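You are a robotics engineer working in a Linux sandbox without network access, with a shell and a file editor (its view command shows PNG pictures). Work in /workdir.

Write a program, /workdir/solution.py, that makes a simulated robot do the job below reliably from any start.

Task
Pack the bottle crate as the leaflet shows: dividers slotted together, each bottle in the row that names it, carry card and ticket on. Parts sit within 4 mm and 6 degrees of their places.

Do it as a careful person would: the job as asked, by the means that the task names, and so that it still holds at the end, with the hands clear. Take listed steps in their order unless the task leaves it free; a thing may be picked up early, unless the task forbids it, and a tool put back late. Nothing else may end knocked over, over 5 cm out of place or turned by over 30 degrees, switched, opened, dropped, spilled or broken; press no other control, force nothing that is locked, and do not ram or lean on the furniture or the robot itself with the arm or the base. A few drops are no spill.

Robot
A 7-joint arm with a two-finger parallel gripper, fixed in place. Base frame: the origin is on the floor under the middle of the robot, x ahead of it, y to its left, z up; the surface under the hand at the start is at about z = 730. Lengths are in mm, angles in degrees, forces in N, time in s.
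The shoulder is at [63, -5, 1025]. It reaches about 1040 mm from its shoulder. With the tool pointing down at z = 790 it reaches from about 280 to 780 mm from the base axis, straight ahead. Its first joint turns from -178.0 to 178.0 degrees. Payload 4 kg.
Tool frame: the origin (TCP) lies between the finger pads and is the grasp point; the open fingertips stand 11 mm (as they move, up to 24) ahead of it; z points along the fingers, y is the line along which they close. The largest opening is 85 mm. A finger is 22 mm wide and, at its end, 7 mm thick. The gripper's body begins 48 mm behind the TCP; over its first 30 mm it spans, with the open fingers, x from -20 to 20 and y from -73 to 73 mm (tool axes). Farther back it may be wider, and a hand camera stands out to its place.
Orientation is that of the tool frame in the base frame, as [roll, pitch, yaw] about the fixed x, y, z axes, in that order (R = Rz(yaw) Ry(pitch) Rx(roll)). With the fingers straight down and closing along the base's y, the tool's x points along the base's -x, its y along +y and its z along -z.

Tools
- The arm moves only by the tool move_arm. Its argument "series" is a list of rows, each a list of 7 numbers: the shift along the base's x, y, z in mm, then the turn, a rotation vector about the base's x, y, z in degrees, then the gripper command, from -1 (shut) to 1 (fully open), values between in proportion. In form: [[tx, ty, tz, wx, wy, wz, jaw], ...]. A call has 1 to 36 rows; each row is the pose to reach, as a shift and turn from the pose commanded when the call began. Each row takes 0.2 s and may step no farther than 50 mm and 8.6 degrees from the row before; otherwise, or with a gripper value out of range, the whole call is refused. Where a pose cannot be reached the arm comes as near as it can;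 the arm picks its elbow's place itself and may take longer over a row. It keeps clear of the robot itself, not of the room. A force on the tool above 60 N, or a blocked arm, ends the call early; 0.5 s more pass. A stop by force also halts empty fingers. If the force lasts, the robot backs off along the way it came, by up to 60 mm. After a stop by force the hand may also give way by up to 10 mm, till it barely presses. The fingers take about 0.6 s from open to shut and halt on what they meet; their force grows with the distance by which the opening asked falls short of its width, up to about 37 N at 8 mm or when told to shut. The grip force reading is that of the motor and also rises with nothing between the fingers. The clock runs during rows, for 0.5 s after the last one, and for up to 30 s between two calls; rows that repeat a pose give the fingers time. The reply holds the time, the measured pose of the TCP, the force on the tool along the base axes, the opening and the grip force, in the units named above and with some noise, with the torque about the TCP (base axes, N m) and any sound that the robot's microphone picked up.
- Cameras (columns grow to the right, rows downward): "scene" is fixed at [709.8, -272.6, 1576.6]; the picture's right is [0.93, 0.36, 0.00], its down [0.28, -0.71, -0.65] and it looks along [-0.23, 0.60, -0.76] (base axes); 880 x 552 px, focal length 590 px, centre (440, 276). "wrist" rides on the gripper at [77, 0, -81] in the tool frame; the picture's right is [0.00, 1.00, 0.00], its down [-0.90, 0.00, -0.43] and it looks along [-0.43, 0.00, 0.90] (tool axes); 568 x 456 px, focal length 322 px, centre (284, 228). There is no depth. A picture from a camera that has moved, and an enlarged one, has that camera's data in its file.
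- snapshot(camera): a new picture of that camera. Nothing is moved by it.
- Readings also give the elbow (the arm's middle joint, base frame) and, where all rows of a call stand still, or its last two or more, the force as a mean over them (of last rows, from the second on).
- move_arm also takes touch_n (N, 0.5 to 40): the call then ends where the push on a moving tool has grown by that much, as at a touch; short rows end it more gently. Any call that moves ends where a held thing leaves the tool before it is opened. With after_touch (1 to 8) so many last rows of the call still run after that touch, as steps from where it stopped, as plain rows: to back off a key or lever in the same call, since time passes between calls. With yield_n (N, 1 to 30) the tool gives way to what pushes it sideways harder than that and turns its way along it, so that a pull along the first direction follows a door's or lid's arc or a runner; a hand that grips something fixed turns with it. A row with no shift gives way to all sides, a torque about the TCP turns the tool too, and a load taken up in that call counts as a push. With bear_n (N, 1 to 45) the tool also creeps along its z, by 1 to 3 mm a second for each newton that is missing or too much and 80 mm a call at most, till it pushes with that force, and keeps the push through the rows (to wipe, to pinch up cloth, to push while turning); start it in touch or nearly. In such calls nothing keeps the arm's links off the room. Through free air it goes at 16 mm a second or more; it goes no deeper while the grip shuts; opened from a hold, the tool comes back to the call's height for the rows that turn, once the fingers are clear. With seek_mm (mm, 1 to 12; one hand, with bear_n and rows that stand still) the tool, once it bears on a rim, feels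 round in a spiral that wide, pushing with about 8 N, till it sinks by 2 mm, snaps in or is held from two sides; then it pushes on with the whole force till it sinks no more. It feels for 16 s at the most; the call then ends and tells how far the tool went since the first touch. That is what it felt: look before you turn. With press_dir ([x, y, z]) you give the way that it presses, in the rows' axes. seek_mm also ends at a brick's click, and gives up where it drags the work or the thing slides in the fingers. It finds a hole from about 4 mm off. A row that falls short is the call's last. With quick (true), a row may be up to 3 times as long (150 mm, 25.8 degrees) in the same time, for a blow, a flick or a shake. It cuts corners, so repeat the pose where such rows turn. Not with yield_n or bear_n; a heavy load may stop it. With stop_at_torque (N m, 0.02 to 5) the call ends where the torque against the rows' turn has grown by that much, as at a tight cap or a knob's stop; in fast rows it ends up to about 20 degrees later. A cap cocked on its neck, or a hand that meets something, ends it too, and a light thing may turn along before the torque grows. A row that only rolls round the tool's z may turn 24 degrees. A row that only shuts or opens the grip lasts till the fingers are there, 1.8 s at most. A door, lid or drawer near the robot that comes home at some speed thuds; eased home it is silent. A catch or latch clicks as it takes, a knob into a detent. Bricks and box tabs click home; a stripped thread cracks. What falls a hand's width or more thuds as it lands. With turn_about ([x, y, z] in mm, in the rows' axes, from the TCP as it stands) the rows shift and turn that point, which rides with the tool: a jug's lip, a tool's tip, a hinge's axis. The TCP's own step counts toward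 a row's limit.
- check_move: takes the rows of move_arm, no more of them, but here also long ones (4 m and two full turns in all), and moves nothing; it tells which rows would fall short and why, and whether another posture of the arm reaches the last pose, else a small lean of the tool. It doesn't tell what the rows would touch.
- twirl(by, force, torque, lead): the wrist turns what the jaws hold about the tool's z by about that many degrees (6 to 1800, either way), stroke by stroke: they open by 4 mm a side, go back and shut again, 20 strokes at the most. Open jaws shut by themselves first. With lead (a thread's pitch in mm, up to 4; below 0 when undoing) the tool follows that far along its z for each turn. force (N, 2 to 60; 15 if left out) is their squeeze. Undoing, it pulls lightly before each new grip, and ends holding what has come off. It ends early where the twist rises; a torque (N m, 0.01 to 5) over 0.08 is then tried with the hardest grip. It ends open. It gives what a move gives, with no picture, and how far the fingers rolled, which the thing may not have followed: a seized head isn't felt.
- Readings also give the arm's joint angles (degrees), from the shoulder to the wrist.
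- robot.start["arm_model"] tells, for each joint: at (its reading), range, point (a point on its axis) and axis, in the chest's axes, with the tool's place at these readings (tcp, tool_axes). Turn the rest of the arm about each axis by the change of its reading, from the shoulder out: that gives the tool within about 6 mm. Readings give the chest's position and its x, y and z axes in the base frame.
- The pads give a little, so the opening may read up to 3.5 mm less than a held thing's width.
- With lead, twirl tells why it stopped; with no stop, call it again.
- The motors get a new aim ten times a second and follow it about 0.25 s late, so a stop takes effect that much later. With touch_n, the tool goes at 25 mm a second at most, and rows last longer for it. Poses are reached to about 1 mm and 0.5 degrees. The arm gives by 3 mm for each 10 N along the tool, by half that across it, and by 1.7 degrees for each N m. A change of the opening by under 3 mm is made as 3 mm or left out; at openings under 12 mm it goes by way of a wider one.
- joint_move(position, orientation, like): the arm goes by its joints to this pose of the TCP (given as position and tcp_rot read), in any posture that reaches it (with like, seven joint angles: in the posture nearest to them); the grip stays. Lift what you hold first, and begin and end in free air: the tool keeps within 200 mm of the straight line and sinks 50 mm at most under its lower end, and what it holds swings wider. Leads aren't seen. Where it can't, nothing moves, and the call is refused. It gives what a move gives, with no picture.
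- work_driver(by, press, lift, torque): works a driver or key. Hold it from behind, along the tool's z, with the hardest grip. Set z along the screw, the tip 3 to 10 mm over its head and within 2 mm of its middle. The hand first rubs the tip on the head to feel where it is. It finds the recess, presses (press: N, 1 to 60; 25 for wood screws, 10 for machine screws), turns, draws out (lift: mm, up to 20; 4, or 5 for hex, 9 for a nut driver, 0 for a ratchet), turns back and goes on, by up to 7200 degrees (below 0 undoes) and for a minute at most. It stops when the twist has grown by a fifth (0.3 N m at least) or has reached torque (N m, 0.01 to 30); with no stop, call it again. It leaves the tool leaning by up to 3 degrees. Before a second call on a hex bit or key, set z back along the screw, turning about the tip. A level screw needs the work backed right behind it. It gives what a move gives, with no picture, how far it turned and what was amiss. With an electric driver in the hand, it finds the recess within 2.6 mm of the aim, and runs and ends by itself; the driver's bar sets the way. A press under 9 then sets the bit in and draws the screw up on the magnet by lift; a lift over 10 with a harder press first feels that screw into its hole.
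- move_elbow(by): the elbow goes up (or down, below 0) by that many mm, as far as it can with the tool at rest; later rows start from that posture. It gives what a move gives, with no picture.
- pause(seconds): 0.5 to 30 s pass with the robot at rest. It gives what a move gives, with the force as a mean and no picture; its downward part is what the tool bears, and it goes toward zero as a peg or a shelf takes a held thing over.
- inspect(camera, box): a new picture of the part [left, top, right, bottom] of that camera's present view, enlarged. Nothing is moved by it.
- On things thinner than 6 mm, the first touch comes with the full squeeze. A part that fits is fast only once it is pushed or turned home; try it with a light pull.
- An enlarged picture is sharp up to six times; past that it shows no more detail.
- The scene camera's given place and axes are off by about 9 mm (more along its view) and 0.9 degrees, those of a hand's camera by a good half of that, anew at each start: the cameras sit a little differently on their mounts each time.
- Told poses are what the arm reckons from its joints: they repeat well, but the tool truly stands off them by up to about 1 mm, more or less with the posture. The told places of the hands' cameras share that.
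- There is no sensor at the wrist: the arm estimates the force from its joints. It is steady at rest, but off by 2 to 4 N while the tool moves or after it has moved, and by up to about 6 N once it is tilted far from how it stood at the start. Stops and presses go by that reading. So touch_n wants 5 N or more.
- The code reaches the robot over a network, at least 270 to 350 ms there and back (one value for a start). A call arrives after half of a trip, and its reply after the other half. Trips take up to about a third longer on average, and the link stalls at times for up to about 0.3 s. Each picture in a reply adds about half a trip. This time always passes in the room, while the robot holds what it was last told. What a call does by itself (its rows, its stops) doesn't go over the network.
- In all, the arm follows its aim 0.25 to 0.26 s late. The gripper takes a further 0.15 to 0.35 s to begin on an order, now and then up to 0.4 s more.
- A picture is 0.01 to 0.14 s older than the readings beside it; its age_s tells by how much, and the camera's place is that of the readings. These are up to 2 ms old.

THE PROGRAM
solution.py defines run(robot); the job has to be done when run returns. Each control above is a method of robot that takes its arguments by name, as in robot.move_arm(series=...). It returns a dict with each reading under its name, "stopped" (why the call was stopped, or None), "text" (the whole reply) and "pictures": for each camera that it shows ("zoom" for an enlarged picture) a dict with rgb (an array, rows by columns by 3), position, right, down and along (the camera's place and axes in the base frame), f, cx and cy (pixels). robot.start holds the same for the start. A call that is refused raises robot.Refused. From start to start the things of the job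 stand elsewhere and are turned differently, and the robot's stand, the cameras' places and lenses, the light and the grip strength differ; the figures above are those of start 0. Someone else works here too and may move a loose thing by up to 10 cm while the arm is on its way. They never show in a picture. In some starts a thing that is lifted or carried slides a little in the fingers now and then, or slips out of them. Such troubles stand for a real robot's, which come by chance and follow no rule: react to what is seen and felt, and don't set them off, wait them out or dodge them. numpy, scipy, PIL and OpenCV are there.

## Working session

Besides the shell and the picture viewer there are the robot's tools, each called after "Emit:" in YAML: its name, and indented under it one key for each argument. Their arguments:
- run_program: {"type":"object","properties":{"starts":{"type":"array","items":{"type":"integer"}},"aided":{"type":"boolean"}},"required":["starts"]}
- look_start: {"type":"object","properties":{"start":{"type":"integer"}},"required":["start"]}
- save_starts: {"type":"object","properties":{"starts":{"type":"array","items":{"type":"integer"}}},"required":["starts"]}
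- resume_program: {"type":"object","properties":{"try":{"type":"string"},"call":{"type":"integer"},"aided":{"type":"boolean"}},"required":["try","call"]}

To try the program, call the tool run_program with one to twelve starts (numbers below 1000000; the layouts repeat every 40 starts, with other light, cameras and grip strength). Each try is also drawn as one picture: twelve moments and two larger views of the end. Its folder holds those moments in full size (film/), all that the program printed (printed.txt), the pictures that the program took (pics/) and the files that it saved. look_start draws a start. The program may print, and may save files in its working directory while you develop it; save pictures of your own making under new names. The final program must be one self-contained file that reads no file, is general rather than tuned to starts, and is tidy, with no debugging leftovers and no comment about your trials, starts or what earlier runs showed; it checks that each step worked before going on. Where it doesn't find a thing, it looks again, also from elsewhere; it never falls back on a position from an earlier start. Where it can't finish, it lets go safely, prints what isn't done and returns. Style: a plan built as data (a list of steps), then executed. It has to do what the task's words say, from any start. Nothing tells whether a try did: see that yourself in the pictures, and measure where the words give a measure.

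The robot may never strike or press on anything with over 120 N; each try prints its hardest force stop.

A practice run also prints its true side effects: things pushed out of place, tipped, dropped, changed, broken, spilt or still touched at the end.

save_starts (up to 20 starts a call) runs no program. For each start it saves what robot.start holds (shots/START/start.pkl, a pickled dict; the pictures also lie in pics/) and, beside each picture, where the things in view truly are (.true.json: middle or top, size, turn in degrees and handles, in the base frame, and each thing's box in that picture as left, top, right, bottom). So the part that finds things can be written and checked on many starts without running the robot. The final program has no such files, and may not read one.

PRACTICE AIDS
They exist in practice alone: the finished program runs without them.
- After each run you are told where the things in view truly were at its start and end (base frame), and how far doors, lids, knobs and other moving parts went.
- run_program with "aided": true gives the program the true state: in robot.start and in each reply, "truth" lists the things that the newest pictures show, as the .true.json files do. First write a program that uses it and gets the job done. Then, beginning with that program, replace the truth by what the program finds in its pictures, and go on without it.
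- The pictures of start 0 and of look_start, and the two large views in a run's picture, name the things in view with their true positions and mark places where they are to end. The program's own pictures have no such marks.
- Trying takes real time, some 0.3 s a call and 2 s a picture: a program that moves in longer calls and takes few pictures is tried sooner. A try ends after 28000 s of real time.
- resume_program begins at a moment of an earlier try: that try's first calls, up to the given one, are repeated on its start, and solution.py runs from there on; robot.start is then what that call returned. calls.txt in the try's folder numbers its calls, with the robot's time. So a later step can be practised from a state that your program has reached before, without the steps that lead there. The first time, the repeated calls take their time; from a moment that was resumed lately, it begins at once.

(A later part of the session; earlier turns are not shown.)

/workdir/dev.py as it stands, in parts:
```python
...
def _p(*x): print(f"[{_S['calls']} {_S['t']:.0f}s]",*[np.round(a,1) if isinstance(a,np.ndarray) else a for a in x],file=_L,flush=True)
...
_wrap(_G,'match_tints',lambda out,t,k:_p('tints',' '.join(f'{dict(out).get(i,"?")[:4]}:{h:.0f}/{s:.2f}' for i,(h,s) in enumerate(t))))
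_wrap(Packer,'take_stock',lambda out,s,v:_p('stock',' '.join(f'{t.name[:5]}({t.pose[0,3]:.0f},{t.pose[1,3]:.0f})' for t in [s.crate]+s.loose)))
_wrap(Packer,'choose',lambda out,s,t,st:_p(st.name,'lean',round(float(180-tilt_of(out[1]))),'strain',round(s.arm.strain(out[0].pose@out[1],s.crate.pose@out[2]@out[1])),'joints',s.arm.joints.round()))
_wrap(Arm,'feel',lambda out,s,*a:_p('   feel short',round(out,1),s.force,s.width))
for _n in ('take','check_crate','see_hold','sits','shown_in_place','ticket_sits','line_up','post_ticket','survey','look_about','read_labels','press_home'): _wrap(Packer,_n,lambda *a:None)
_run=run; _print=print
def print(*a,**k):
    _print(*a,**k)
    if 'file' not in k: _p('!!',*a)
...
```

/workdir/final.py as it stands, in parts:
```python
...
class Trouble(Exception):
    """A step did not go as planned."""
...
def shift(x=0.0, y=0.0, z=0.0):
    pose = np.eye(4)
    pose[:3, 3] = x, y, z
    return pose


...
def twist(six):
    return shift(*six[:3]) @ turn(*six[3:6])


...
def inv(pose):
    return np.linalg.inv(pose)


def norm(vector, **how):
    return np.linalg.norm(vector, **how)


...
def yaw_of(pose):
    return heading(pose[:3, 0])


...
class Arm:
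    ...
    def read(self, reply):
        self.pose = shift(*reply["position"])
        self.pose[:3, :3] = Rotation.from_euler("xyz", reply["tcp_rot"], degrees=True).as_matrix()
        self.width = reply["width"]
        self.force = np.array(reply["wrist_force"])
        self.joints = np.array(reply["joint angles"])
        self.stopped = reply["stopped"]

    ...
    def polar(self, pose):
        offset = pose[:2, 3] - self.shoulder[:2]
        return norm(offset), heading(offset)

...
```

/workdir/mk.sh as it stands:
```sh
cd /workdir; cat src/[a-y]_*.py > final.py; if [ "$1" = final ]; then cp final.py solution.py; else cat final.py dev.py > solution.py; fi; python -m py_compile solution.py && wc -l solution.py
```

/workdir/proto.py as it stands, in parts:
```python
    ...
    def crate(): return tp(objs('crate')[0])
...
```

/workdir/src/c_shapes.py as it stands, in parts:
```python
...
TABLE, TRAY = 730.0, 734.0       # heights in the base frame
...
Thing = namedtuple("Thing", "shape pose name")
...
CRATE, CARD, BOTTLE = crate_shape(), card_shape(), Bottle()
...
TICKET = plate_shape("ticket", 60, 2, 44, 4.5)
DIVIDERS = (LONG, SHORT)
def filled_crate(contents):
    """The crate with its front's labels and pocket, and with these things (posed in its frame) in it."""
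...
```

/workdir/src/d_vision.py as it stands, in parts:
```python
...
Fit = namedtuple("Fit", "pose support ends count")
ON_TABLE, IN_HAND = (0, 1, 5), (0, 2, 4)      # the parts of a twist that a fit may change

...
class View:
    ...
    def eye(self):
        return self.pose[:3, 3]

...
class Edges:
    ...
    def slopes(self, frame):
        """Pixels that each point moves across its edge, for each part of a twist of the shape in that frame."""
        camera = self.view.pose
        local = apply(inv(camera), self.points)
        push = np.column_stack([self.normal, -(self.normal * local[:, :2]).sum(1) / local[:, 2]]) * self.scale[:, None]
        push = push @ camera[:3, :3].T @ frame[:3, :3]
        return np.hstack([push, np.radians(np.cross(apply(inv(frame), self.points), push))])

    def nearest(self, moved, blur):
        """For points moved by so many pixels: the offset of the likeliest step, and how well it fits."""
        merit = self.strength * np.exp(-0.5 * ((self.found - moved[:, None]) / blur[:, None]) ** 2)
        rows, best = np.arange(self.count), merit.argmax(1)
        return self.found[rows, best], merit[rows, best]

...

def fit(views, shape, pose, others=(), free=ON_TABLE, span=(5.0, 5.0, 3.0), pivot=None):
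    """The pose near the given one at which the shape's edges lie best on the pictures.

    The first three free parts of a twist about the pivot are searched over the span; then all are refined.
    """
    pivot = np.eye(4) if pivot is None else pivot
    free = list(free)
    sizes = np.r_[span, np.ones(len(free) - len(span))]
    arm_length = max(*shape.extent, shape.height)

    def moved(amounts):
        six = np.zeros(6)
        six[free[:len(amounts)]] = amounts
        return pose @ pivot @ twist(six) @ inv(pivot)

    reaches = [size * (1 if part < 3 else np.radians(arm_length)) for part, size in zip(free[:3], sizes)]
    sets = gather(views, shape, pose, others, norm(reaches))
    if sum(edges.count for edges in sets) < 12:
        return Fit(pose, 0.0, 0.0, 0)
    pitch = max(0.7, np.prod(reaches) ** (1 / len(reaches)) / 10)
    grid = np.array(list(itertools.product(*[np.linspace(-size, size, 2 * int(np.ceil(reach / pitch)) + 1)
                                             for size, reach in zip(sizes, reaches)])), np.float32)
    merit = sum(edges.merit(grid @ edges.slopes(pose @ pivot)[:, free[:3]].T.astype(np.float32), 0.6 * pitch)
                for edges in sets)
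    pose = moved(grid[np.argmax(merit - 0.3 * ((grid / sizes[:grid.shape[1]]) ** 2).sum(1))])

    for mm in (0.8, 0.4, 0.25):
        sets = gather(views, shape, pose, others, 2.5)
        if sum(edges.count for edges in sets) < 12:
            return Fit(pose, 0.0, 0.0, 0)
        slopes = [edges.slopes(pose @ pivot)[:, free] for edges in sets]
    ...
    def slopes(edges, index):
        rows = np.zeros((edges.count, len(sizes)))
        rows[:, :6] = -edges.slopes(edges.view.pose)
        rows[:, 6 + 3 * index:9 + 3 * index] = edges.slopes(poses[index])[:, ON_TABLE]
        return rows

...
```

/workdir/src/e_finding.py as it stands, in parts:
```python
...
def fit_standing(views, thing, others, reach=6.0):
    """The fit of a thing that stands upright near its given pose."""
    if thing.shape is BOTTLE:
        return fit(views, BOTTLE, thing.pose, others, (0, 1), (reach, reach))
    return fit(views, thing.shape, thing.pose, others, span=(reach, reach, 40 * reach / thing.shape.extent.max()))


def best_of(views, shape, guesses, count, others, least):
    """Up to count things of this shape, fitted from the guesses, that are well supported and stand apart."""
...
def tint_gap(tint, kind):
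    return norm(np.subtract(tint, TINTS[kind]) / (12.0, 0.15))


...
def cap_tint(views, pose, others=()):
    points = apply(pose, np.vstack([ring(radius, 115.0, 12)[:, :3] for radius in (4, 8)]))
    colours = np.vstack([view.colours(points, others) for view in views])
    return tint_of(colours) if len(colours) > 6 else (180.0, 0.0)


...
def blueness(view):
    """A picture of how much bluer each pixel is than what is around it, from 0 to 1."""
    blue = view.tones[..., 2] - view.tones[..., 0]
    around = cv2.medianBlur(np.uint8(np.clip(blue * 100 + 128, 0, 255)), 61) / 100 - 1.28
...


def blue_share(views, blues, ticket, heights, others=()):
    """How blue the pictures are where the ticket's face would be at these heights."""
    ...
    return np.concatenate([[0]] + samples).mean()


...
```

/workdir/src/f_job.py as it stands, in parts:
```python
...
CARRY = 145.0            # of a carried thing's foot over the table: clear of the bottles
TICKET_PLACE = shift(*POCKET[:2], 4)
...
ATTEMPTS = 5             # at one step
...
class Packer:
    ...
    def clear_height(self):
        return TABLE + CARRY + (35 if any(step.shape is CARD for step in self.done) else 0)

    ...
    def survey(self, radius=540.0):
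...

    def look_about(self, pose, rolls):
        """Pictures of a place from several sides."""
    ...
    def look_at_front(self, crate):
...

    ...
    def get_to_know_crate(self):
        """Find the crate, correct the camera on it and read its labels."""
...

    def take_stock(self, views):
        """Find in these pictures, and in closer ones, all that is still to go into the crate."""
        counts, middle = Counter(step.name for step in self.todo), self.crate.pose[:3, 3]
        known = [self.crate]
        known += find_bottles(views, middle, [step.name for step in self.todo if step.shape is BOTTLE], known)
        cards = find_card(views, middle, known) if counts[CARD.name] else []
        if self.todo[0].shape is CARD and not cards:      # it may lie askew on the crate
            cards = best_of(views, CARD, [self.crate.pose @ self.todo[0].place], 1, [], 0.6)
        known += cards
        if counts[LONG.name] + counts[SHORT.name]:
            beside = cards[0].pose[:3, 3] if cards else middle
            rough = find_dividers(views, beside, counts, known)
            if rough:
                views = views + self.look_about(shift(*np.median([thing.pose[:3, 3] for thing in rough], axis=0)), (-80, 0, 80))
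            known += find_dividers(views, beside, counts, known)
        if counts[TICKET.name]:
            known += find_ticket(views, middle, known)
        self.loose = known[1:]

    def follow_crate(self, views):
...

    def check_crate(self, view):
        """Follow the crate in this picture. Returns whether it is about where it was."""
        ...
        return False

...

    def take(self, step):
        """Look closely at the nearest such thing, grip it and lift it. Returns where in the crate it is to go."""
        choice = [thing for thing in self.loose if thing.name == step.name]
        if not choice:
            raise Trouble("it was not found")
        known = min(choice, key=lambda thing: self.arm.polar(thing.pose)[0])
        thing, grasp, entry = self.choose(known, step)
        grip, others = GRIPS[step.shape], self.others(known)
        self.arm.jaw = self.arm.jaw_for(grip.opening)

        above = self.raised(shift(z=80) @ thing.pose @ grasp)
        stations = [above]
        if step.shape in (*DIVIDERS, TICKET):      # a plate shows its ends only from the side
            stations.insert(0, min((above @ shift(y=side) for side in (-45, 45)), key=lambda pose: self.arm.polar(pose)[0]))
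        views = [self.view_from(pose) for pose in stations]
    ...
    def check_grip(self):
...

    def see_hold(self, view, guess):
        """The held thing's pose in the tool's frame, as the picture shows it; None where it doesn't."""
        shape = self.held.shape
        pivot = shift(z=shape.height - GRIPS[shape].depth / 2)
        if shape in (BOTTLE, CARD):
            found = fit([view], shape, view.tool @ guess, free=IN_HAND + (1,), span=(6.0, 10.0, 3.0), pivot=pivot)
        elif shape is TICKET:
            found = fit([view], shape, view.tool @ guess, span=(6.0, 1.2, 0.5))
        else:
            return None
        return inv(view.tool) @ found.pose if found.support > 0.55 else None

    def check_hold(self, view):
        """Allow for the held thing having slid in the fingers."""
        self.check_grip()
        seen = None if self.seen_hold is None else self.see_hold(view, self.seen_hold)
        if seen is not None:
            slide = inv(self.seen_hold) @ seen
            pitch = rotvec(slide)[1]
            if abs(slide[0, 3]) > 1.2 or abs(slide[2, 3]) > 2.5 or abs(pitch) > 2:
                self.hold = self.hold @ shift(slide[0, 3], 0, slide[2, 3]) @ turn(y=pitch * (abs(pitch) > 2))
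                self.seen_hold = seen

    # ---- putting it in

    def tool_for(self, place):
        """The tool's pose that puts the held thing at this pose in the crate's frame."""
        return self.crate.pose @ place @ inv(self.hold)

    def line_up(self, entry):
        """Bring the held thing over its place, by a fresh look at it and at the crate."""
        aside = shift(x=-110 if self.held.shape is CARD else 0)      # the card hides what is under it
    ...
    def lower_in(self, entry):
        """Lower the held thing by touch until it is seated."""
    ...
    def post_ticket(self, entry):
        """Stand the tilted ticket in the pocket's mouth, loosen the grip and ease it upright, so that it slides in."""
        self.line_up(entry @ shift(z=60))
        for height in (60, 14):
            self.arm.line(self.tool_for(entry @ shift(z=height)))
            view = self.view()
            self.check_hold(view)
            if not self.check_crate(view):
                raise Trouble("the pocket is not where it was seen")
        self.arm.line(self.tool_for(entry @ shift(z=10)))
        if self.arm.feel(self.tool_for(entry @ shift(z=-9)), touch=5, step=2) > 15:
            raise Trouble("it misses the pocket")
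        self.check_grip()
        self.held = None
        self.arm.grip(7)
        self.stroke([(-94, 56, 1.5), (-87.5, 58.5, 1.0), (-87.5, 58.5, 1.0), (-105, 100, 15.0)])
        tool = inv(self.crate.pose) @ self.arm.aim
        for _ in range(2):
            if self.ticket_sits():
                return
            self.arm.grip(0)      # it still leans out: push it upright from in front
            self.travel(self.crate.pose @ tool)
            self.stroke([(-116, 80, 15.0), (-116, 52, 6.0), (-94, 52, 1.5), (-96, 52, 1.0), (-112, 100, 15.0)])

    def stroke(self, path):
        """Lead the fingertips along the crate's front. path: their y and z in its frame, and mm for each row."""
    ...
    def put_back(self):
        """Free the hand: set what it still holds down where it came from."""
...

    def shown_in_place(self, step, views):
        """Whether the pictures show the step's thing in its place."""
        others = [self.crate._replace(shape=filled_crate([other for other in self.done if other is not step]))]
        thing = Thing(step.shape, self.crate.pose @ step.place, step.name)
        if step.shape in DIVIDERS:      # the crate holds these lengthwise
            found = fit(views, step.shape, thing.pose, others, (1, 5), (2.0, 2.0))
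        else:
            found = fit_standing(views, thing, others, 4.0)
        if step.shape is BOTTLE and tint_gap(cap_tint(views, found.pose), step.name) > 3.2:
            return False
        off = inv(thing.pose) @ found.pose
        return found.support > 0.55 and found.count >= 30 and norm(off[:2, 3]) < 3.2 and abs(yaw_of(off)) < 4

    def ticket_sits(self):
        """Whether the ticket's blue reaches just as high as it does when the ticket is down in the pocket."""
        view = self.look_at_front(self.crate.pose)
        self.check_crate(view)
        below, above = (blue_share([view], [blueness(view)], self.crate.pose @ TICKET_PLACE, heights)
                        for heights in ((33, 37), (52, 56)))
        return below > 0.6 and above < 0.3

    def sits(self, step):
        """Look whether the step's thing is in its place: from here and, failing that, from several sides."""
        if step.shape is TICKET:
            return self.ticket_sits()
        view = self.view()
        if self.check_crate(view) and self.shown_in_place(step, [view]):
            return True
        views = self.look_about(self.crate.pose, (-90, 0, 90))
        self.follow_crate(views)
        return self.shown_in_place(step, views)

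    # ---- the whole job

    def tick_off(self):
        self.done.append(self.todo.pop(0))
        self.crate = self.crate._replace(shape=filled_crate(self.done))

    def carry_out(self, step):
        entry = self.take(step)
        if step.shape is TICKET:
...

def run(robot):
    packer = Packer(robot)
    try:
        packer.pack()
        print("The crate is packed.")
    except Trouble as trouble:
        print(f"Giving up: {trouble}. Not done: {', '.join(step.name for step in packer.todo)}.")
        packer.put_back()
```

```bash
cd /workdir && python - <<'E'
p='src/f_job.py'; s=open(p).read()
def rep(a,b,n=1):
    global s
    assert s.count(a)>=1,a
    s=s.replace(a,b)
rep('''        return TABLE + CARRY + (35 if any(step.shape is CARD for step in self.done) else 0)''',
'''        """A height that clears the bottles and, once it may be on, the carry card's handle."""
        return TABLE + CARRY + (35 if all(step.shape in (CARD, TICKET) for step in self.todo) else 0)''')
rep('''    def take_stock(self, views):
        """Find in these pictures, and in closer ones, all that is still to go into the crate."""
        counts, middle = Counter(step.name for step in self.todo), self.crate.pose[:3, 3]''','''    def take_stock(self, views, steps):
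        """Find in these pictures, and in closer ones, the loose things that these steps need."""
        counts, middle = Counter(step.name for step in steps), self.crate.pose[:3, 3]''')
rep("[step.name for step in self.todo if step.shape is BOTTLE], known)","[step.name for step in steps if step.shape is BOTTLE], known)")
rep('''        if self.todo[0].shape is CARD and not cards:      # it may lie askew on the crate
            cards = best_of(views, CARD, [self.crate.pose @ self.todo[0].place], 1, [], 0.6)
''','')
rep('''    def take(self, step):
        """Look closely at the nearest such thing, grip it and lift it. Returns where in the crate it is to go."""
        choice = [thing for thing in self.loose if thing.name == step.name]
        if not choice:
            raise Trouble("it was not found")
        known = min(choice, key=lambda thing: self.arm.polar(thing.pose)[0])
''','''    def nearest(self, name):
        choice = [thing for thing in self.loose if thing.name == name]
        if not choice:
            raise Trouble("it was not found")
        return min(choice, key=lambda thing: self.arm.polar(thing.pose)[0])

    def take(self, known, step):
        """Look closely at a thing, grip it and lift it. Returns where in the crate it is to go."""
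''')
a=s.index("        shape = self.held.shape\n        pivot"); b=s.index("    # ---- putting it in")
s=s[:a]+'''        shape = self.held.shape
        if shape in DIVIDERS:      # seen edge on
            return None
        free, span = (ON_TABLE, (6.0, 1.2, 0.5)) if shape is TICKET else ((0, 2, 1), (6.0, 10.0, 1.0))
        found = fit([view], shape, view.tool @ guess, free=free, span=span)
        return inv(view.tool) @ found.pose if found.support > 0.55 else None

    def check_hold(self, view):
        """Allow for the held thing having slid in the fingers."""
        self.check_grip()
        seen = None if self.seen_hold is None else self.see_hold(view, self.seen_hold)
        if seen is not None:
            x, _, z = (inv(self.seen_hold) @ seen)[:3, 3]
            slide = shift(x * (abs(x) > 1.5), 0, z * (abs(z) > 3))
            self.hold, self.seen_hold = self.hold @ slide, self.seen_hold @ slide

'''+s[b:]
rep('''        self.stroke([(-94, 56, 1.5), (-87.5, 58.5, 1.0), (-87.5, 58.5, 1.0), (-105, 100, 15.0)])
''','''        lean = np.degrees(np.arcsin(abs(self.arm.aim[:3, 2] @ self.crate.pose[:3, 0])))
        inmost = -87.5 - 0.3 * max(0.0, lean - 20)      # a leaning hand meets the carry card sooner
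        self.stroke([(-94, 56, 1.5), (inmost, 58.5, 1.0), (inmost, 58.5, 1.0), (-102, 100, 15.0)])
''')
a=s.index("    def shown_in_place("); b=s.index("def run(robot)")
s=s[:a]+'''    def shown_in_place(self, step, views):
        """The pose of the step's thing, if the pictures show it at or near its place; else None."""
        others = [self.crate._replace(shape=filled_crate(self.done))]
        thing = Thing(step.shape, self.crate.pose @ step.place, step.name)
        if step.shape in DIVIDERS:      # the crate holds these lengthwise
            found = fit(views, step.shape, thing.pose, others, (1, 5), (2.0, 2.0))
        else:
            found = fit_standing(views, thing, others, 5.0)
        if step.shape is BOTTLE and tint_gap(cap_tint(views, found.pose), step.name) > 3.2:
            return None
        return found.pose if found.support > 0.55 and found.count >= (120 if step.shape is CARD else 30) else None

    def ticket_sits(self):
        """Whether the ticket's blue reaches just as high as it does when the ticket is down in the pocket."""
        view = self.look_at_front(self.crate.pose)
        self.check_crate(view)
        below, above = (blue_share([view], [blueness(view)], self.crate.pose @ TICKET_PLACE, heights)
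                        for heights in ((33, 37), (52, 56)))
        return below > 0.6 and above < 0.3

    def find_placed(self, step):
        """Look for the step's thing in its place: from here and, failing that, from several sides."""
        if step.shape is TICKET:
            return self.crate.pose @ step.place if self.ticket_sits() else None
        self.fill_crate(self.done + [step])
        view = self.view()
        pose = self.shown_in_place(step, [view]) if self.check_crate(view) else None
        if pose is None:
            views = self.look_about(self.crate.pose, (-90, 0, 90))
            self.follow_crate(views)
            pose = self.shown_in_place(step, views)
        self.fill_crate(self.done)
        return pose

    def askew(self, step, pose):
        """Whether a bottle or the carry card, which have some play, should be set down anew."""
        off = inv(self.crate.pose @ step.place) @ pose
        return step.shape in (BOTTLE, CARD) and (norm(off[:2, 3]) > 2.4 or abs(yaw_of(off)) > 3)

    # ---- the whole job

    def fill_crate(self, steps):
        self.crate = self.crate._replace(shape=filled_crate(steps))

    def carry_out(self, step, placed):
        """Do one step. placed: the thing's pose, if it is in the crate already."""
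        for _ in range(3):
            if placed is not None and not self.askew(step, placed):
                return
            thing = self.nearest(step.name) if placed is None else Thing(step.shape, placed, step.name)
            entry = self.take(thing, step)
            if step.shape is TICKET:
                self.post_ticket(entry)
            else:
                self.lower_in(entry)
            placed = self.find_placed(step)
            if placed is None:
                raise Trouble("it is not seen in its place")
        if self.askew(step, placed):
            print(f"{step.name}: it is in, but stays a little askew")

    def recover(self):
        """Free the hand and find out anew how things stand. Returns the present thing's pose, if it is in the crate."""
        self.put_back()
        views = self.survey()
        self.follow_crate(views)
        placed = self.find_placed(self.todo[0])
        self.take_stock(views, self.todo if placed is None else self.todo[1:])
        return placed

    def work_through(self, placed=None):
        troubles = 0
        while self.todo:
            try:
                self.carry_out(self.todo[0], self.recover() if troubles else placed)
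            except Trouble as trouble:
                print(f"{self.todo[0].name}: {trouble}")
                troubles += 1
                if troubles == ATTEMPTS:
                    raise
            else:
                self.done.append(self.todo.pop(0))
                self.fill_crate(self.done)
                placed, troubles = None, 0

    def pack(self):
        views = self.get_to_know_crate()
        self.take_stock(views, self.todo)
        self.work_through()
        self.todo = [self.done.pop(-2)]      # the carry card lies loose, and the hand has worked beside it
        self.work_through(self.find_placed(self.todo[0]))


'''+s[b:]
open(p,'w').write(s)
p='src/d_vision.py'; s=open(p).read()
rep("ON_TABLE, IN_HAND = (0, 1, 5), (0, 2, 4)      # the parts of a twist that a fit may change","ON_TABLE = (0, 1, 5)      # the parts of a twist that a standing thing is free in")
rep(", span=(5.0, 5.0, 3.0), pivot=None):",", span=(5.0, 5.0, 3.0)):")
rep("    The first three free parts of a twist about the pivot are searched","    The first three free parts of a twist are searched")
rep("    pivot = np.eye(4) if pivot is None else pivot\n","")
rep("return pose @ pivot @ twist(six) @ inv(pivot)","return pose @ twist(six)")
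rep("edges.slopes(pose @ pivot)","edges.slopes(pose)")
open(p,'w').write(s)
p='dev.py'; s=open(p).read()
rep("'see_hold','sits',","'see_hold','find_placed',")
rep("lambda out,s,v:_p('stock'","lambda out,s,v,st:_p('stock'")
open(p,'w').write(s)
E
sh mk.sh
```

```text
1285 solution.py
```

Emit:
run_program:
  starts: [7,14,2,5,6,8,9,10]
  aided: true

```text
start 7: the program ran to its end; ended at 845 s after 409 calls; force stops 0; side effects: none; picture: runs/014_start7/film.png
truly, at the start (base frame, mm): bottle crate middle [429.0, 176.0, 780.0], turned -90.0 degrees; short divider middle [283.0, 511.0, 767.0], turned -90.0 degrees; short divider middle [317.0, 511.0, 767.0], turned -90.0 degrees; short divider middle [351.0, 510.0, 767.0], turned -90.0 degrees; long divider middle [384.0, 465.0, 767.0], turned -90.0 degrees; long divider middle [418.0, 465.0, 767.0], turned -90.0 degrees; carry card middle [524.0, 464.0, 765.0], turned -90.0 degrees; round ticket middle [316.0, 371.0, 756.0], turned -90.0 degrees; small olive oil bottle middle [485.0, -165.0, 792.0], turned 169.0 degrees; small olive oil bottle middle [325.0, -250.0, 792.0], turned -16.0 degrees; small olive oil bottle middle [565.0, -80.0, 792.0], turned -117.0 degrees; small vinegar bottle middle [405.0, -165.0, 792.0], turned 58.0 degrees; small vinegar bottle middle [325.0, -80.0, 792.0], turned -90.0 degrees; small vinegar bottle middle [565.0, -250.0, 792.0], turned -43.0 degrees; small date syrup bottle middle [405.0, -250.0, 792.0], turned 95.0 degrees; small date syrup bottle middle [485.0, -250.0, 792.0], turned -154.0 degrees
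truly, at the end (base frame, mm): bottle crate middle [429.0, 176.0, 780.0], turned -90.0 degrees; short divider middle [434.0, 175.0, 769.0], turned 180.0 degrees; short divider middle [434.0, 226.0, 769.0], turned 180.0 degrees; short divider middle [434.0, 125.0, 769.0], turned 180.0 degrees; carry card middle [434.0, 175.0, 861.0], turned -90.0 degrees; round ticket middle [348.0, 176.0, 756.0], turned -90.0 degrees; small olive oil bottle middle [433.0, 250.0, 794.0], turned -101.0 degrees; small olive oil bottle middle [483.0, 249.0, 794.0], turned 75.0 degrees; small olive oil bottle middle [383.0, 250.0, 794.0], turned -31.0 degrees; small vinegar bottle middle [433.0, 199.0, 794.0], turned 148.0 degrees; small vinegar bottle middle [484.0, 199.0, 794.0], turned 0.0 degrees; small vinegar bottle middle [384.0, 200.0, 794.0], turned 47.0 degrees; small date syrup bottle middle [483.0, 148.0, 794.0], turned -175.0 degrees; small date syrup bottle middle [435.0, 150.0, 794.0], turned -64.0 degrees; small date syrup bottle middle [386.0, 150.0, 794.0], turned 10.0 degrees; small rose water bottle middle [433.0, 99.0, 794.0], turned 107.0 degrees
The crate is packed.

start 14: the program ran to its end; ended at 807 s after 401 calls; force stops 0; side effects: none; picture: runs/014_start14/film.png
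truly, at the start (base frame, mm): bottle crate middle [441.0, 57.0, 780.0], turned -80.0 degrees; short divider middle [286.0, 401.0, 767.0], turned -92.0 degrees; short divider middle [320.0, 400.0, 767.0], turned -92.0 degrees; short divider middle [354.0, 399.0, 767.0], turned -92.0 degrees; long divider middle [386.0, 352.0, 767.0], turned -92.0 degrees; long divider middle [420.0, 351.0, 767.0], turned -92.0 degrees; carry card middle [526.0, 347.0, 765.0], turned -92.0 degrees; round ticket middle [314.0, 260.0, 756.0], turned -92.0 degrees; small olive oil bottle middle [485.0, -265.0, 792.0], turned 169.0 degrees; small olive oil bottle middle [325.0, -350.0, 792.0], turned -16.0 degrees; small olive oil bottle middle [565.0, -180.0, 792.0], turned -117.0 degrees; small vinegar bottle middle [405.0, -265.0, 792.0], turned 58.0 degrees; small vinegar bottle middle [325.0, -180.0, 792.0], turned -90.0 degrees; small vinegar bottle middle [565.0, -350.0, 792.0], turned -43.0 degrees; small date syrup bottle middle [405.0, -350.0, 792.0], turned 95.0 degrees; small date syrup bottle middle [485.0, -350.0, 792.0], turned -154.0 degrees
truly, at the end (base frame, mm): bottle crate middle [441.0, 57.0, 780.0], turned -80.0 degrees; short divider middle [446.0, 58.0, 769.0], turned -170.0 degrees; short divider middle [438.0, 108.0, 769.0], turned -169.0 degrees; short divider middle [455.0, 9.0, 769.0], turned -170.0 degrees; carry card middle [448.0, 58.0, 861.0], turned -80.0 degrees; round ticket middle [362.0, 45.0, 765.0], turned -79.0 degrees; small olive oil bottle middle [433.0, 132.0, 794.0], turned -91.0 degrees; small olive oil bottle middle [484.0, 140.0, 794.0], turned 84.0 degrees; small olive oil bottle middle [385.0, 122.0, 794.0], turned -17.0 degrees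; small vinegar bottle middle [443.0, 82.0, 794.0], turned 158.0 degrees; small vinegar bottle middle [492.0, 90.0, 794.0], turned 10.0 degrees; small vinegar bottle middle [392.0, 73.0, 794.0], turned 57.0 degrees; small date syrup bottle middle [451.0, 34.0, 794.0], turned -114.0 degrees; small date syrup bottle middle [402.0, 26.0, 794.0], turned -55.0 degrees; small rose water bottle middle [459.0, -15.0, 794.0], turned 46.0 degrees; small rose water bottle middle [508.0, -7.0, 794.0], turned -13.0 degrees
ticket: the arm fell short of a pose
ticket: the arm fell short of a pose
ticket: the arm fell short of a pose
ticket: the arm fell short of a pose
ticket: the arm fell short of a pose
Giving up: the arm fell short of a pose. Not done: ticket.

start 2: the program ran to its end; ended at 939 s after 448 calls; force stops 0; side effects: none; picture: runs/014_start2/film.png
truly, at the start (base frame, mm): bottle crate middle [325.0, 360.0, 780.0], turned -50.0 degrees; short divider middle [-19.0, 485.0, 767.0], turned -47.0 degrees; short divider middle [5.0, 508.0, 767.0], turned -47.0 degrees; short divider middle [30.0, 531.0, 767.0], turned -47.0 degrees; long divider middle [86.0, 521.0, 767.0], turned -47.0 degrees; long divider middle [111.0, 545.0, 767.0], turned -47.0 degrees; carry card middle [188.0, 617.0, 765.0], turned -47.0 degrees; round ticket middle [101.0, 406.0, 756.0], turned -47.0 degrees; small olive oil bottle middle [601.0, 156.0, 792.0], turned -146.0 degrees; small olive oil bottle middle [548.0, -18.0, 792.0], turned 29.0 degrees; small olive oil bottle middle [598.0, 272.0, 792.0], turned -72.0 degrees; small vinegar bottle middle [544.0, 99.0, 792.0], turned 103.0 degrees; small vinegar bottle middle [428.0, 103.0, 792.0],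 turned -45.0 degrees; small vinegar bottle middle [718.0, 152.0, 792.0], turned 2.0 degrees; small date syrup bottle middle [605.0, 39.0, 792.0], turned 140.0 degrees; small date syrup bottle middle [661.0, 95.0, 792.0], turned -109.0 degrees
truly, at the end (base frame, mm): bottle crate middle [324.0, 360.0, 780.0], turned -50.0 degrees; short divider middle [326.0, 363.0, 769.0], turned -139.0 degrees; short divider middle [294.0, 401.0, 769.0], turned -139.0 degrees; short divider middle [358.0, 324.0, 769.0], turned -140.0 degrees; carry card middle [326.0, 363.0, 861.0], turned -50.0 degrees; round ticket middle [100.0, 405.0, 756.0], turned -47.0 degrees; small olive oil bottle middle [277.0, 420.0, 794.0], turned -46.0 degrees; small olive oil bottle middle [315.0, 452.0, 794.0], turned 159.0 degrees; small olive oil bottle middle [239.0, 388.0, 794.0], turned 28.0 degrees; small vinegar bottle middle [309.0, 383.0, 794.0], turned -142.0 degrees; small vinegar bottle middle [347.0, 414.0, 794.0], turned 55.0 degrees; small vinegar bottle middle [272.0, 350.0, 794.0], turned 117.0 degrees; small date syrup bottle middle [380.0, 377.0, 794.0], turned -105.0 degrees; small date syrup bottle middle [341.0, 345.0, 794.0], turned 6.0 degrees; small date syrup bottle middle [304.0, 312.0, 794.0], turned 65.0 degrees; small rose water bottle middle [374.0, 307.0, 794.0], turned 166.0 degrees
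carry card: it is not seen in its place
carry card: it was not found
carry card: it was not found
carry card: it was not found
carry card: it was not found
Giving up: it was not found. Not done: carry card, ticket.

start 5: the program ran to its end; ended at 265 s after 123 calls; force stops 0; side effects: none; picture: runs/014_start5/film.png
truly, at the start (base frame, mm): bottle crate middle [262.0, 433.0, 780.0], turned -50.0 degrees; short divider middle [-112.0, 571.0, 767.0], turned -43.0 degrees; short divider middle [-89.0, 596.0, 767.0], turned -43.0 degrees; short divider middle [-66.0, 621.0, 767.0], turned -43.0 degrees; long divider middle [-10.0, 615.0, 767.0], turned -43.0 degrees; long divider middle [13.0, 640.0, 767.0], turned -43.0 degrees; carry card middle [85.0, 717.0, 765.0], turned -43.0 degrees; round ticket middle [13.0, 500.0, 756.0], turned -43.0 degrees; small olive oil bottle middle [495.0, 262.0, 792.0], turned -146.0 degrees; small olive oil bottle middle [442.0, 89.0, 792.0], turned 29.0 degrees; small olive oil bottle middle [491.0, 378.0, 792.0], turned -72.0 degrees; small vinegar bottle middle [438.0, 205.0, 792.0], turned 103.0 degrees; small vinegar bottle middle [322.0, 209.0, 792.0], turned -45.0 degrees; small vinegar bottle middle [612.0, 258.0, 792.0], turned 2.0 degrees; small date syrup bottle middle [498.0, 145.0, 792.0], turned 140.0 degrees; small date syrup bottle middle [555.0, 202.0, 792.0], turned -109.0 degrees
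truly, at the end (base frame, mm): bottle crate middle [262.0, 433.0, 780.0], turned -50.0 degrees; short divider middle [266.0, 436.0, 769.0], turned -140.0 degrees; short divider middle [235.0, 474.0, 769.0], turned -141.0 degrees; short divider middle [-66.0, 621.0, 767.0], turned -43.0 degrees; long divider middle [285.0, 451.0, 769.0], turned -50.0 degrees; long divider middle [247.0, 419.0, 769.0], turned -51.0 degrees; carry card middle [85.0, 717.0, 765.0], turned -43.0 degrees; round ticket middle [13.0, 500.0, 756.0], turned -43.0 degrees; small olive oil bottle middle [495.0, 262.0, 792.0], turned -146.0 degrees; small olive oil bottle middle [442.0, 89.0, 792.0], turned 29.0 degrees; small olive oil bottle middle [491.0, 378.0, 792.0], turned -72.0 degrees; small vinegar bottle middle [438.0, 205.0, 792.0], turned 103.0 degrees; small vinegar bottle middle [322.0, 209.0, 792.0], turned -45.0 degrees; small vinegar bottle middle [612.0, 258.0, 792.0], turned 2.0 degrees; small date syrup bottle middle [498.0, 145.0, 792.0], turned 140.0 degrees; small date syrup bottle middle [555.0, 202.0, 792.0], turned -109.0 degrees
short divider: stopped in row 6: the held thing left the tool; the commanded pose is now the measured one
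short divider: the arm fell short of a pose
short divider: the arm fell short of a pose
short divider: the arm fell short of a pose
short divider: the arm fell short of a pose
Giving up: the arm fell short of a pose. Not done: short divider, olive oil, olive oil, olive oil, vinegar, vinegar, vinegar, date syrup, date syrup, date syrup, rose water, rose water, rose water, carry card, ticket.

start 6: the program ran to its end; ended at 796 s after 389 calls; force stops 0; side effects: none; picture: runs/014_start6/film.png
truly, at the start (base frame, mm): bottle crate middle [456.0, 325.0, 780.0], turned -40.0 degrees; short divider middle [82.0, 466.0, 767.0], turned -46.0 degrees; short divider middle [106.0, 490.0, 767.0], turned -46.0 degrees; short divider middle [131.0, 513.0, 767.0], turned -46.0 degrees; long divider middle [187.0, 504.0, 767.0], turned -46.0 degrees; long divider middle [211.0, 528.0, 767.0], turned -46.0 degrees; carry card middle [288.0, 601.0, 765.0], turned -46.0 degrees; round ticket middle [203.0, 389.0, 756.0], turned -46.0 degrees; small olive oil bottle middle [672.0, 156.0, 792.0], turned -146.0 degrees; small olive oil bottle middle [619.0, -17.0, 792.0], turned 29.0 degrees; small olive oil bottle middle [668.0, 273.0, 792.0], turned -72.0 degrees; small vinegar bottle middle [615.0, 99.0, 792.0], turned 103.0 degrees; small vinegar bottle middle [498.0, 103.0, 792.0], turned -45.0 degrees; small vinegar bottle middle [788.0, 152.0, 792.0], turned 2.0 degrees; small date syrup bottle middle [675.0, 39.0, 792.0], turned 140.0 degrees; small date syrup bottle middle [732.0, 96.0, 792.0], turned -109.0 degrees
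truly, at the end (base frame, mm): bottle crate middle [456.0, 325.0, 780.0], turned -40.0 degrees; short divider middle [458.0, 328.0, 769.0], turned -130.0 degrees; short divider middle [420.0, 361.0, 769.0], turned -130.0 degrees; short divider middle [496.0, 295.0, 769.0], turned -130.0 degrees; carry card middle [458.0, 329.0, 861.0], turned -40.0 degrees; round ticket middle [403.0, 262.0, 756.0], turned -40.0 degrees; small olive oil bottle middle [402.0, 376.0, 794.0], turned 173.0 degrees; small olive oil bottle middle [435.0, 414.0, 794.0], turned 79.0 degrees; small olive oil bottle middle [370.0, 338.0, 794.0], turned -113.0 degrees; small vinegar bottle middle [439.0, 345.0, 794.0], turned 63.0 degrees; small vinegar bottle middle [472.0, 383.0, 794.0], turned -85.0 degrees; small vinegar bottle middle [407.0, 306.0, 794.0], turned -39.0 degrees; small date syrup bottle middle [510.0, 350.0, 794.0], turned 100.0 degrees; small date syrup bottle middle [477.0, 312.0, 794.0], turned -149.0 degrees; small date syrup bottle middle [444.0, 274.0, 794.0], turned -75.0 degrees; small rose water bottle middle [516.0, 279.0, 794.0], turned 26.0 degrees
The crate is packed.

start 8: the program ran to its end; ended at 812 s after 400 calls; force stops 0; side effects: none; picture: runs/014_start8/film.png
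truly, at the start (base frame, mm): bottle crate middle [319.0, 431.0, 780.0], turned -67.0 degrees; short divider middle [-33.0, 567.0, 767.0], turned -45.0 degrees; short divider middle [-9.0, 591.0, 767.0], turned -45.0 degrees; short divider middle [14.0, 615.0, 767.0], turned -45.0 degrees; long divider middle [70.0, 608.0, 767.0], turned -45.0 degrees; long divider middle [94.0, 632.0, 767.0], turned -45.0 degrees; carry card middle [168.0, 708.0, 765.0], turned -45.0 degrees; round ticket middle [90.0, 493.0, 756.0], turned -45.0 degrees; small olive oil bottle middle [566.0, 262.0, 792.0], turned -146.0 degrees; small olive oil bottle middle [513.0, 89.0, 792.0], turned 29.0 degrees; small olive oil bottle middle [562.0, 379.0, 792.0], turned -72.0 degrees; small vinegar bottle middle [509.0, 205.0, 792.0], turned 103.0 degrees; small vinegar bottle middle [392.0, 209.0, 792.0], turned -45.0 degrees; small vinegar bottle middle [682.0, 258.0, 792.0], turned 2.0 degrees; small date syrup bottle middle [569.0, 145.0, 792.0], turned 140.0 degrees; small date syrup bottle middle [626.0, 202.0, 792.0], turned -109.0 degrees
truly, at the end (base frame, mm): bottle crate middle [318.0, 430.0, 780.0], turned -67.0 degrees; short divider middle [322.0, 432.0, 769.0], turned -157.0 degrees; short divider middle [303.0, 479.0, 769.0], turned -157.0 degrees; short divider middle [341.0, 387.0, 769.0], turned -157.0 degrees; carry card middle [322.0, 432.0, 861.0], turned -67.0 degrees; round ticket middle [243.0, 399.0, 756.0], turned -67.0 degrees; small olive oil bottle middle [292.0, 501.0, 794.0], turned -63.0 degrees; small olive oil bottle middle [339.0, 521.0, 794.0], turned 127.0 degrees; small olive oil bottle middle [248.0, 482.0, 794.0], turned -4.0 degrees;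 small vinegar bottle middle [313.0, 455.0, 794.0], turned -174.0 degrees; small vinegar bottle middle [358.0, 474.0, 794.0], turned 23.0 degrees; small vinegar bottle middle [267.0, 435.0, 794.0], turned 85.0 degrees; small date syrup bottle middle [378.0, 429.0, 794.0], turned -137.0 degrees; small date syrup bottle middle [332.0, 409.0, 794.0], turned -26.0 degrees; small date syrup bottle middle [286.0, 390.0, 794.0], turned 49.0 degrees; small rose water bottle middle [352.0, 363.0, 794.0], turned 134.0 degrees
carry card: it was not found
The crate is packed.

start 9: the program ran to its end; ended at 828 s after 416 calls; force stops 0; side effects: none; picture: runs/014_start9/film.png
truly, at the start (base frame, mm): bottle crate middle [381.0, 371.0, 780.0], turned -24.0 degrees; short divider middle [30.0, 502.0, 767.0], turned -44.0 degrees; short divider middle [54.0, 526.0, 767.0], turned -44.0 degrees; short divider middle [78.0, 551.0, 767.0], turned -44.0 degrees; long divider middle [134.0, 544.0, 767.0], turned -44.0 degrees; long divider middle [157.0, 568.0, 767.0], turned -44.0 degrees; carry card middle [231.0, 644.0, 765.0], turned -44.0 degrees; round ticket middle [155.0, 429.0, 756.0], turned -44.0 degrees; small olive oil bottle middle [636.0, 191.0, 792.0], turned -146.0 degrees; small olive oil bottle middle [583.0, 18.0, 792.0], turned 29.0 degrees; small olive oil bottle middle [633.0, 308.0, 792.0], turned -72.0 degrees; small vinegar bottle middle [580.0, 135.0, 792.0], turned 103.0 degrees; small vinegar bottle middle [463.0, 138.0, 792.0], turned -45.0 degrees; small vinegar bottle middle [753.0, 188.0, 792.0], turned 2.0 degrees; small date syrup bottle middle [640.0, 75.0, 792.0], turned 140.0 degrees; small date syrup bottle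 middle [696.0, 131.0, 792.0], turned -109.0 degrees
truly, at the end (base frame, mm): bottle crate middle [381.0, 371.0, 780.0], turned -24.0 degrees; short divider middle [383.0, 375.0, 769.0], turned -114.0 degrees; short divider middle [338.0, 396.0, 769.0], turned -114.0 degrees; short divider middle [429.0, 355.0, 769.0], turned -114.0 degrees; carry card middle [383.0, 374.0, 861.0], turned -24.0 degrees; round ticket middle [348.0, 297.0, 756.0], turned -24.0 degrees; small olive oil bottle middle [316.0, 405.0, 794.0], turned -171.0 degrees; small olive oil bottle middle [336.0, 451.0, 794.0], turned 5.0 degrees; small olive oil bottle middle [295.0, 360.0, 794.0], turned -96.0 degrees; small vinegar bottle middle [360.0, 385.0, 794.0], turned 79.0 degrees; small vinegar bottle middle [380.0, 431.0, 794.0], turned -65.0 degrees; small vinegar bottle middle [340.0, 341.0, 794.0], turned -18.0 degrees; small date syrup bottle middle [426.0, 410.0, 794.0], turned 118.0 degrees; small date syrup bottle middle [407.0, 365.0, 794.0], turned -133.0 degrees; small date syrup bottle middle [385.0, 318.0, 794.0], turned -74.0 degrees; small rose water bottle middle [452.0, 345.0, 794.0], turned 37.0 degrees
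rose water: stopped in row 6: the held thing left the tool; the commanded pose is now the measured one
The crate is packed.

start 10: the program ran to its end; ended at 761 s after 374 calls; force stops 0; side effects: none; picture: runs/014_start10/film.png
truly, at the start (base frame, mm): bottle crate middle [330.0, 507.0, 780.0], turned -48.0 degrees; short divider middle [-70.0, 662.0, 767.0], turned -45.0 degrees; short divider middle [-45.0, 686.0, 767.0], turned -45.0 degrees; short divider middle [-21.0, 710.0, 767.0], turned -45.0 degrees; long divider middle [35.0, 702.0, 767.0], turned -45.0 degrees; long divider middle [59.0, 726.0, 767.0], turned -45.0 degrees; carry card middle [134.0, 801.0, 765.0], turned -45.0 degrees; round ticket middle [53.0, 587.0, 756.0], turned -45.0 degrees; small olive oil bottle middle [566.0, 333.0, 792.0], turned -146.0 degrees; small olive oil bottle middle [513.0, 159.0, 792.0], turned 29.0 degrees; small olive oil bottle middle [562.0, 449.0, 792.0], turned -72.0 degrees; small vinegar bottle middle [509.0, 276.0, 792.0], turned 103.0 degrees; small vinegar bottle middle [392.0, 279.0, 792.0], turned -45.0 degrees; small vinegar bottle middle [682.0, 329.0, 792.0], turned 2.0 degrees; small date syrup bottle middle [569.0, 216.0, 792.0], turned 140.0 degrees; small date syrup bottle middle [626.0, 272.0, 792.0], turned -109.0 degrees
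truly, at the end (base frame, mm): bottle crate middle [328.0, 506.0, 780.0], turned -48.0 degrees; short divider middle [331.0, 508.0, 769.0], turned -138.0 degrees; short divider middle [297.0, 545.0, 769.0], turned -138.0 degrees; short divider middle [364.0, 472.0, 769.0], turned -138.0 degrees; carry card middle [330.0, 509.0, 861.0], turned -48.0 degrees; round ticket middle [267.0, 451.0, 756.0], turned -48.0 degrees; small olive oil bottle middle [280.0, 563.0, 794.0], turned -59.0 degrees; small olive oil bottle middle [317.0, 597.0, 794.0], turned 131.0 degrees; small olive oil bottle middle [244.0, 531.0, 794.0], turned 15.0 degrees; small vinegar bottle middle [314.0, 527.0, 794.0], turned -170.0 degrees; small vinegar bottle middle [351.0, 560.0, 794.0], turned 42.0 degrees; small vinegar bottle middle [276.0, 493.0, 794.0], turned 104.0 degrees; small date syrup bottle middle [385.0, 524.0, 794.0], turned -118.0 degrees; small date syrup bottle middle [347.0, 490.0, 794.0], turned -7.0 degrees; small date syrup bottle middle [310.0, 457.0, 794.0], turned 52.0 degrees; small rose water bottle middle [381.0, 454.0, 794.0], turned 153.0 degrees
The crate is packed.
```

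```bash
cd /workdir && python ev.py 014; echo ---14; awk '/ticket lean/{c++} c>=1' runs/014_start14/log.txt | cut -c1-140 | tail -14; tail -22 runs/014_start14/calls.txt | cut -c1-200; echo ---5; tail -9 runs/014_start5/log.txt | cut -c1-150; tail -12 runs/014_start5/calls.txt | cut -c1-200
```

```text
014_start10 15 worst b01:0.5,-1.9,0 b12:-0.1,-1.7,0 b00:0.0,-1.7,0 S-1:0.3,-1.3,0 tilt 0 yaw 0.0 rows True card [[-0.9, -0.9]]
014_start14 15 worst ticket:-1.9,1.6,9 card:0.2,2.7,0 b00:0.7,2.4,0 b02:1.3,1.7,0 tilt 25 yaw 1.0 rows True card [[-0.1, 0.7], [0.9, 0.5], [-0.1, 0.7], [0.2, 2.7]]
014_start2 14 worst b21:-2.6,-1.0,0 b10:-1.6,-2.1,0 b11:-2.3,-1.1,0 b00:-1.3,-2.2,0 tilt 0 yaw 1.0 rows True card [[-1.0, -0.9]]
014_start5 4 worst S-1:1.2,1.3,0 L-1:1.1,0.1,0 L+1:1.0,-0.2,0 S+0:0.3,0.6,0 tilt 1 yaw 1.0 rows True card []
014_start6 15 worst b00:1.7,0.3,0 S+1:-0.1,-1.7,0 card:-1.0,-0.1,0 b21:-0.6,-0.9,0 tilt 0 yaw 0.0 rows True card [[-0.3, 0.6], [0.4, -0.2], [-1.0, -0.1]]
014_start7 15 worst b20:3.0,-0.4,0 b10:2.0,0.6,0 b00:2.0,-0.4,0 b11:2.0,-0.4,0 tilt 0 yaw 0.0 rows True card [[1.0, 1.6], [2.0, 1.6], [1.0, 1.6], [1.0, 0.6]]
014_start8 15 worst L+1:-1.4,0.5,0 b02:-0.2,1.5,0 S+1:-1.4,-0.0,0 S-1:-1.0,0.9,0 tilt 0 yaw 0.0 rows True card [[-0.3, 0.1]]
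014_start9 15 worst b01:1.8,0.2,-0 b12:-0.3,1.5,-0 b00:1.4,0.4,-0 b21:1.2,0.7,-0 tilt 0 yaw 0.0 rows True card [[0.6, -0.8]]
---14
[370 748s]    see_hold ticket sup 1.00 e 1.00 n 22 d [-0.  -0.2  0. ] [0.  0.  0.2] truth[-0.4 -8.   2.8] yaw 0.3 tilt 22
[370 748s]    check_crate crate sup 0.93 e 1.00 n 73 d [-0.7 -0.5  0. ] [0.  0.  0.2] truth[ 0.1 -1.2  0. ] yaw -0.0 tilt 0
[372 752s]    stop: stopped in row 7: the force on the tool changed by as much as was aske [0.7 1.3 2.6] 1.9
[372 752s]    feel short 10.5 [0.7 1.3 2.6] 1.9
[380 767s]    check_crate crate sup 0.90 e 0.88 n 152 d [-0.4 -0.1  0. ] [ 0.   0.  -0.1] truth[ 0.5 -1.1  0. ] yaw 0.1 tilt 0
[380 767s]    blue 0.83
[380 767s]    blue 0.58
[384 776s] !! ticket: the arm fell short of a pose
[395 799s] !! ticket: the arm fell short of a pose
[397 802s] !! ticket: the arm fell short of a pose
[399 804s] !! ticket: the arm fell short of a pose
[401 806s] !! ticket: the arm fell short of a pose
[401 806s] !! Giving up: the arm fell short of a pose. Not done: ticket.
[401 806s] end cpu 55 lowest elbow 1202.0
380 767.6 s snapshot
381 769.8 s move_arm
382 772.1 s move_arm
383 775.4 s move_arm
384 776.4 s move_arm
385 778.4 s move_arm
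386 781.0 s move_arm
387 787.9 s move_arm
388 788.2 s snapshot
389 790.6 s move_arm
390 790.9 s snapshot
391 793.5 s move_arm
392 793.8 s snapshot
393 796.2 s move_arm
394 796.5 s snapshot
395 799.1 s move_arm
396 800.3 s move_arm
397 802.0 s move_arm
398 803.2 s move_arm
399 804.3 s move_arm
400 805.5 s move_arm
401 806.5 s move_arm
---5
[114 251s]    feel short -0.1 [-1.9 -0.1  0.5] 20.0
[117 256s]    stop: stopped in row 6: the held thing left the tool; the commanded pose is  [-0.9  1.2 -0.7] 0.0
[117 256s] !! short divider: stopped in row 6: the held thing left the tool; the commanded pose is now the measured one
[120 262s] !! short divider: the arm fell short of a pose
[121 263s] !! short divider: the arm fell short of a pose
[122 264s] !! short divider: the arm fell short of a pose
[123 265s] !! short divider: the arm fell short of a pose
[123 265s] !! Giving up: the arm fell short of a pose. Not done: short divider, olive oil, olive oil, olive oil, vinegar, vinegar, vinegar, date syrup
[123 265s] end cpu 49 lowest elbow 1237.9
112 248.6 s move_arm
113 248.9 s snapshot
114 251.4 s move_arm
115 253.4 s move_arm
116 253.8 s snapshot
117 255.8 s move_arm
118 257.8 s move_arm
119 259.4 s move_arm
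120 261.8 s move_arm
121 262.9 s move_arm
122 263.9 s move_arm
123 264.9 s move_arm
```

```bash
cd /workdir && echo ---2; awk '/carry card lean/{c++} c>=1' runs/014_start2/log.txt | cut -c1-150 | head -18; echo ---8;  awk '/ticket lean/{c++} c>=1' runs/014_start8/log.txt | cut -c1-150 | tail -12
```

```text
---2
[333 704s] carry card lean 0 strain 0 joints [ 22.  25. -31. 109.  16.  50.  70.]
[336 710s]    take carry card sup 1.00 e 1.00 n 258 d [-0.6 -0.5  0. ] [ 0.  0. -0.] truth[-0.4 -1.   0. ] yaw 0.0 tilt 0
[338 712s]    take carry card sup 0.96 e 0.91 n 225 d [ 0.2 -0.4  0. ] [ 0.  0. -0.] truth[-0.6 -0.6  0. ] yaw 0.0 tilt 0
[339 715s]    feel short -0.1 [0.8 0.4 0.1] 23.6
[341 717s]    see_hold carry card sup 0.96 e 0.97 n 171 d [ 1.3 -0.2  1. ] [-0. -0.  0.] truth[-0.8  0.1 -0.8] yaw -0.1 tilt 0
[345 725s]    see_hold carry card sup 0.93 e 0.98 n 171 d [ 0.  -0.3  0.2] [ 0. -0.  0.] truth[ 0.6  0.  -0.9] yaw -0.3 tilt 0
[345 725s]    check_crate crate sup 0.91 e 0.90 n 190 d [-0.2 -0.6  0. ] [ 0.  0. -0.] truth[0.7 1.1 0. ] yaw -0.1 tilt 0
[347 732s]    feel short 1.6 [ 1.3 -1.4  2.3] 5.9
[350 736s]    check_crate crate sup 0.93 e 0.91 n 87 d [-9.4  0.7  0. ] [ 0.   0.  -0.2] truth[10.1  0.5  0. ] yaw 0.1 tilt 0
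[350 736s]    shown_in_place carry card sup 0.36 e 0.11 n 155 d [ 0.3 -3.3  0. ] [0.  0.  0.2] truth[-0.8 -5.8  0. ] yaw -0.1 tilt 0
[356 748s]    shown_in_place carry card sup 0.46 e 0.56 n 538 d [ 0.9 -2.6  0. ] [0. 0. 0.] truth[-0.5 -6.5  0. ] yaw -0.1 tilt 0
[356 748s] !! carry card: it is not seen in its place
[372 772s]    check_crate crate sup 0.00 e 0.00 n 0 d [0. 0. 0.] [ 0.  0. -0.] truth[10.1  1.3  0. ] yaw -0.1 tilt 0
[379 792s]    shown_in_place carry card sup 0.47 e 0.56 n 533 d [ 0.6 -2.4  0. ] [0. 0. 0.] truth[-0.4 -6.7  0. ] yaw -0.1 tilt 0
[379 792s] tints 
[379 792s] stock crate(320,370) ticke(101,406)
[379 792s] !! carry card: it was not found
[395 821s]    check_crate crate sup 0.00 e 0.00 n 0 d [-0.  0.  0.] [0. 0. 0.] truth[10.1  1.1  0. ] yaw -0.1 tilt 0
---8
[370 752s]    blue 0.85
[370 752s]    blue 0.0
[371 752s]    check_crate crate sup 0.91 e 0.90 n 146 d [-0.  0.  0.] [0. 0. 0.] truth[ 0.4 -0.4  0. ] yaw 0.2 tilt 0
[371 752s]    shown_in_place carry card sup 0.95 e 0.95 n 58 d [-1.1  0.6  0. ] [ 0.  0. -0.] truth[ 0.8 -0.7  0. ] yaw 0.2 tilt 0
[377 767s]    shown_in_place carry card sup 0.27 e 0.16 n 340 d [ 5.2 -4.6  0. ] [0.  0.  0.1] 
[377 767s] !! carry card: it was not found
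[393 791s]    check_crate crate sup 0.00 e 0.00 n 0 d [-0. -0.  0.] [0. 0. 0.] 
[400 811s]    shown_in_place carry card sup 0.98 e 0.95 n 336 d [ 0.7 -0.2  0. ] [ 0.   0.  -0.1] truth[ 0.6 -0.4  0. ] yaw 0.2 tilt 0
[400 811s] tints 
[400 811s] stock crate(321,432)
[400 811s] !! The crate is packed.
[400 811s] end cpu 57 lowest elbow 1200.9
```

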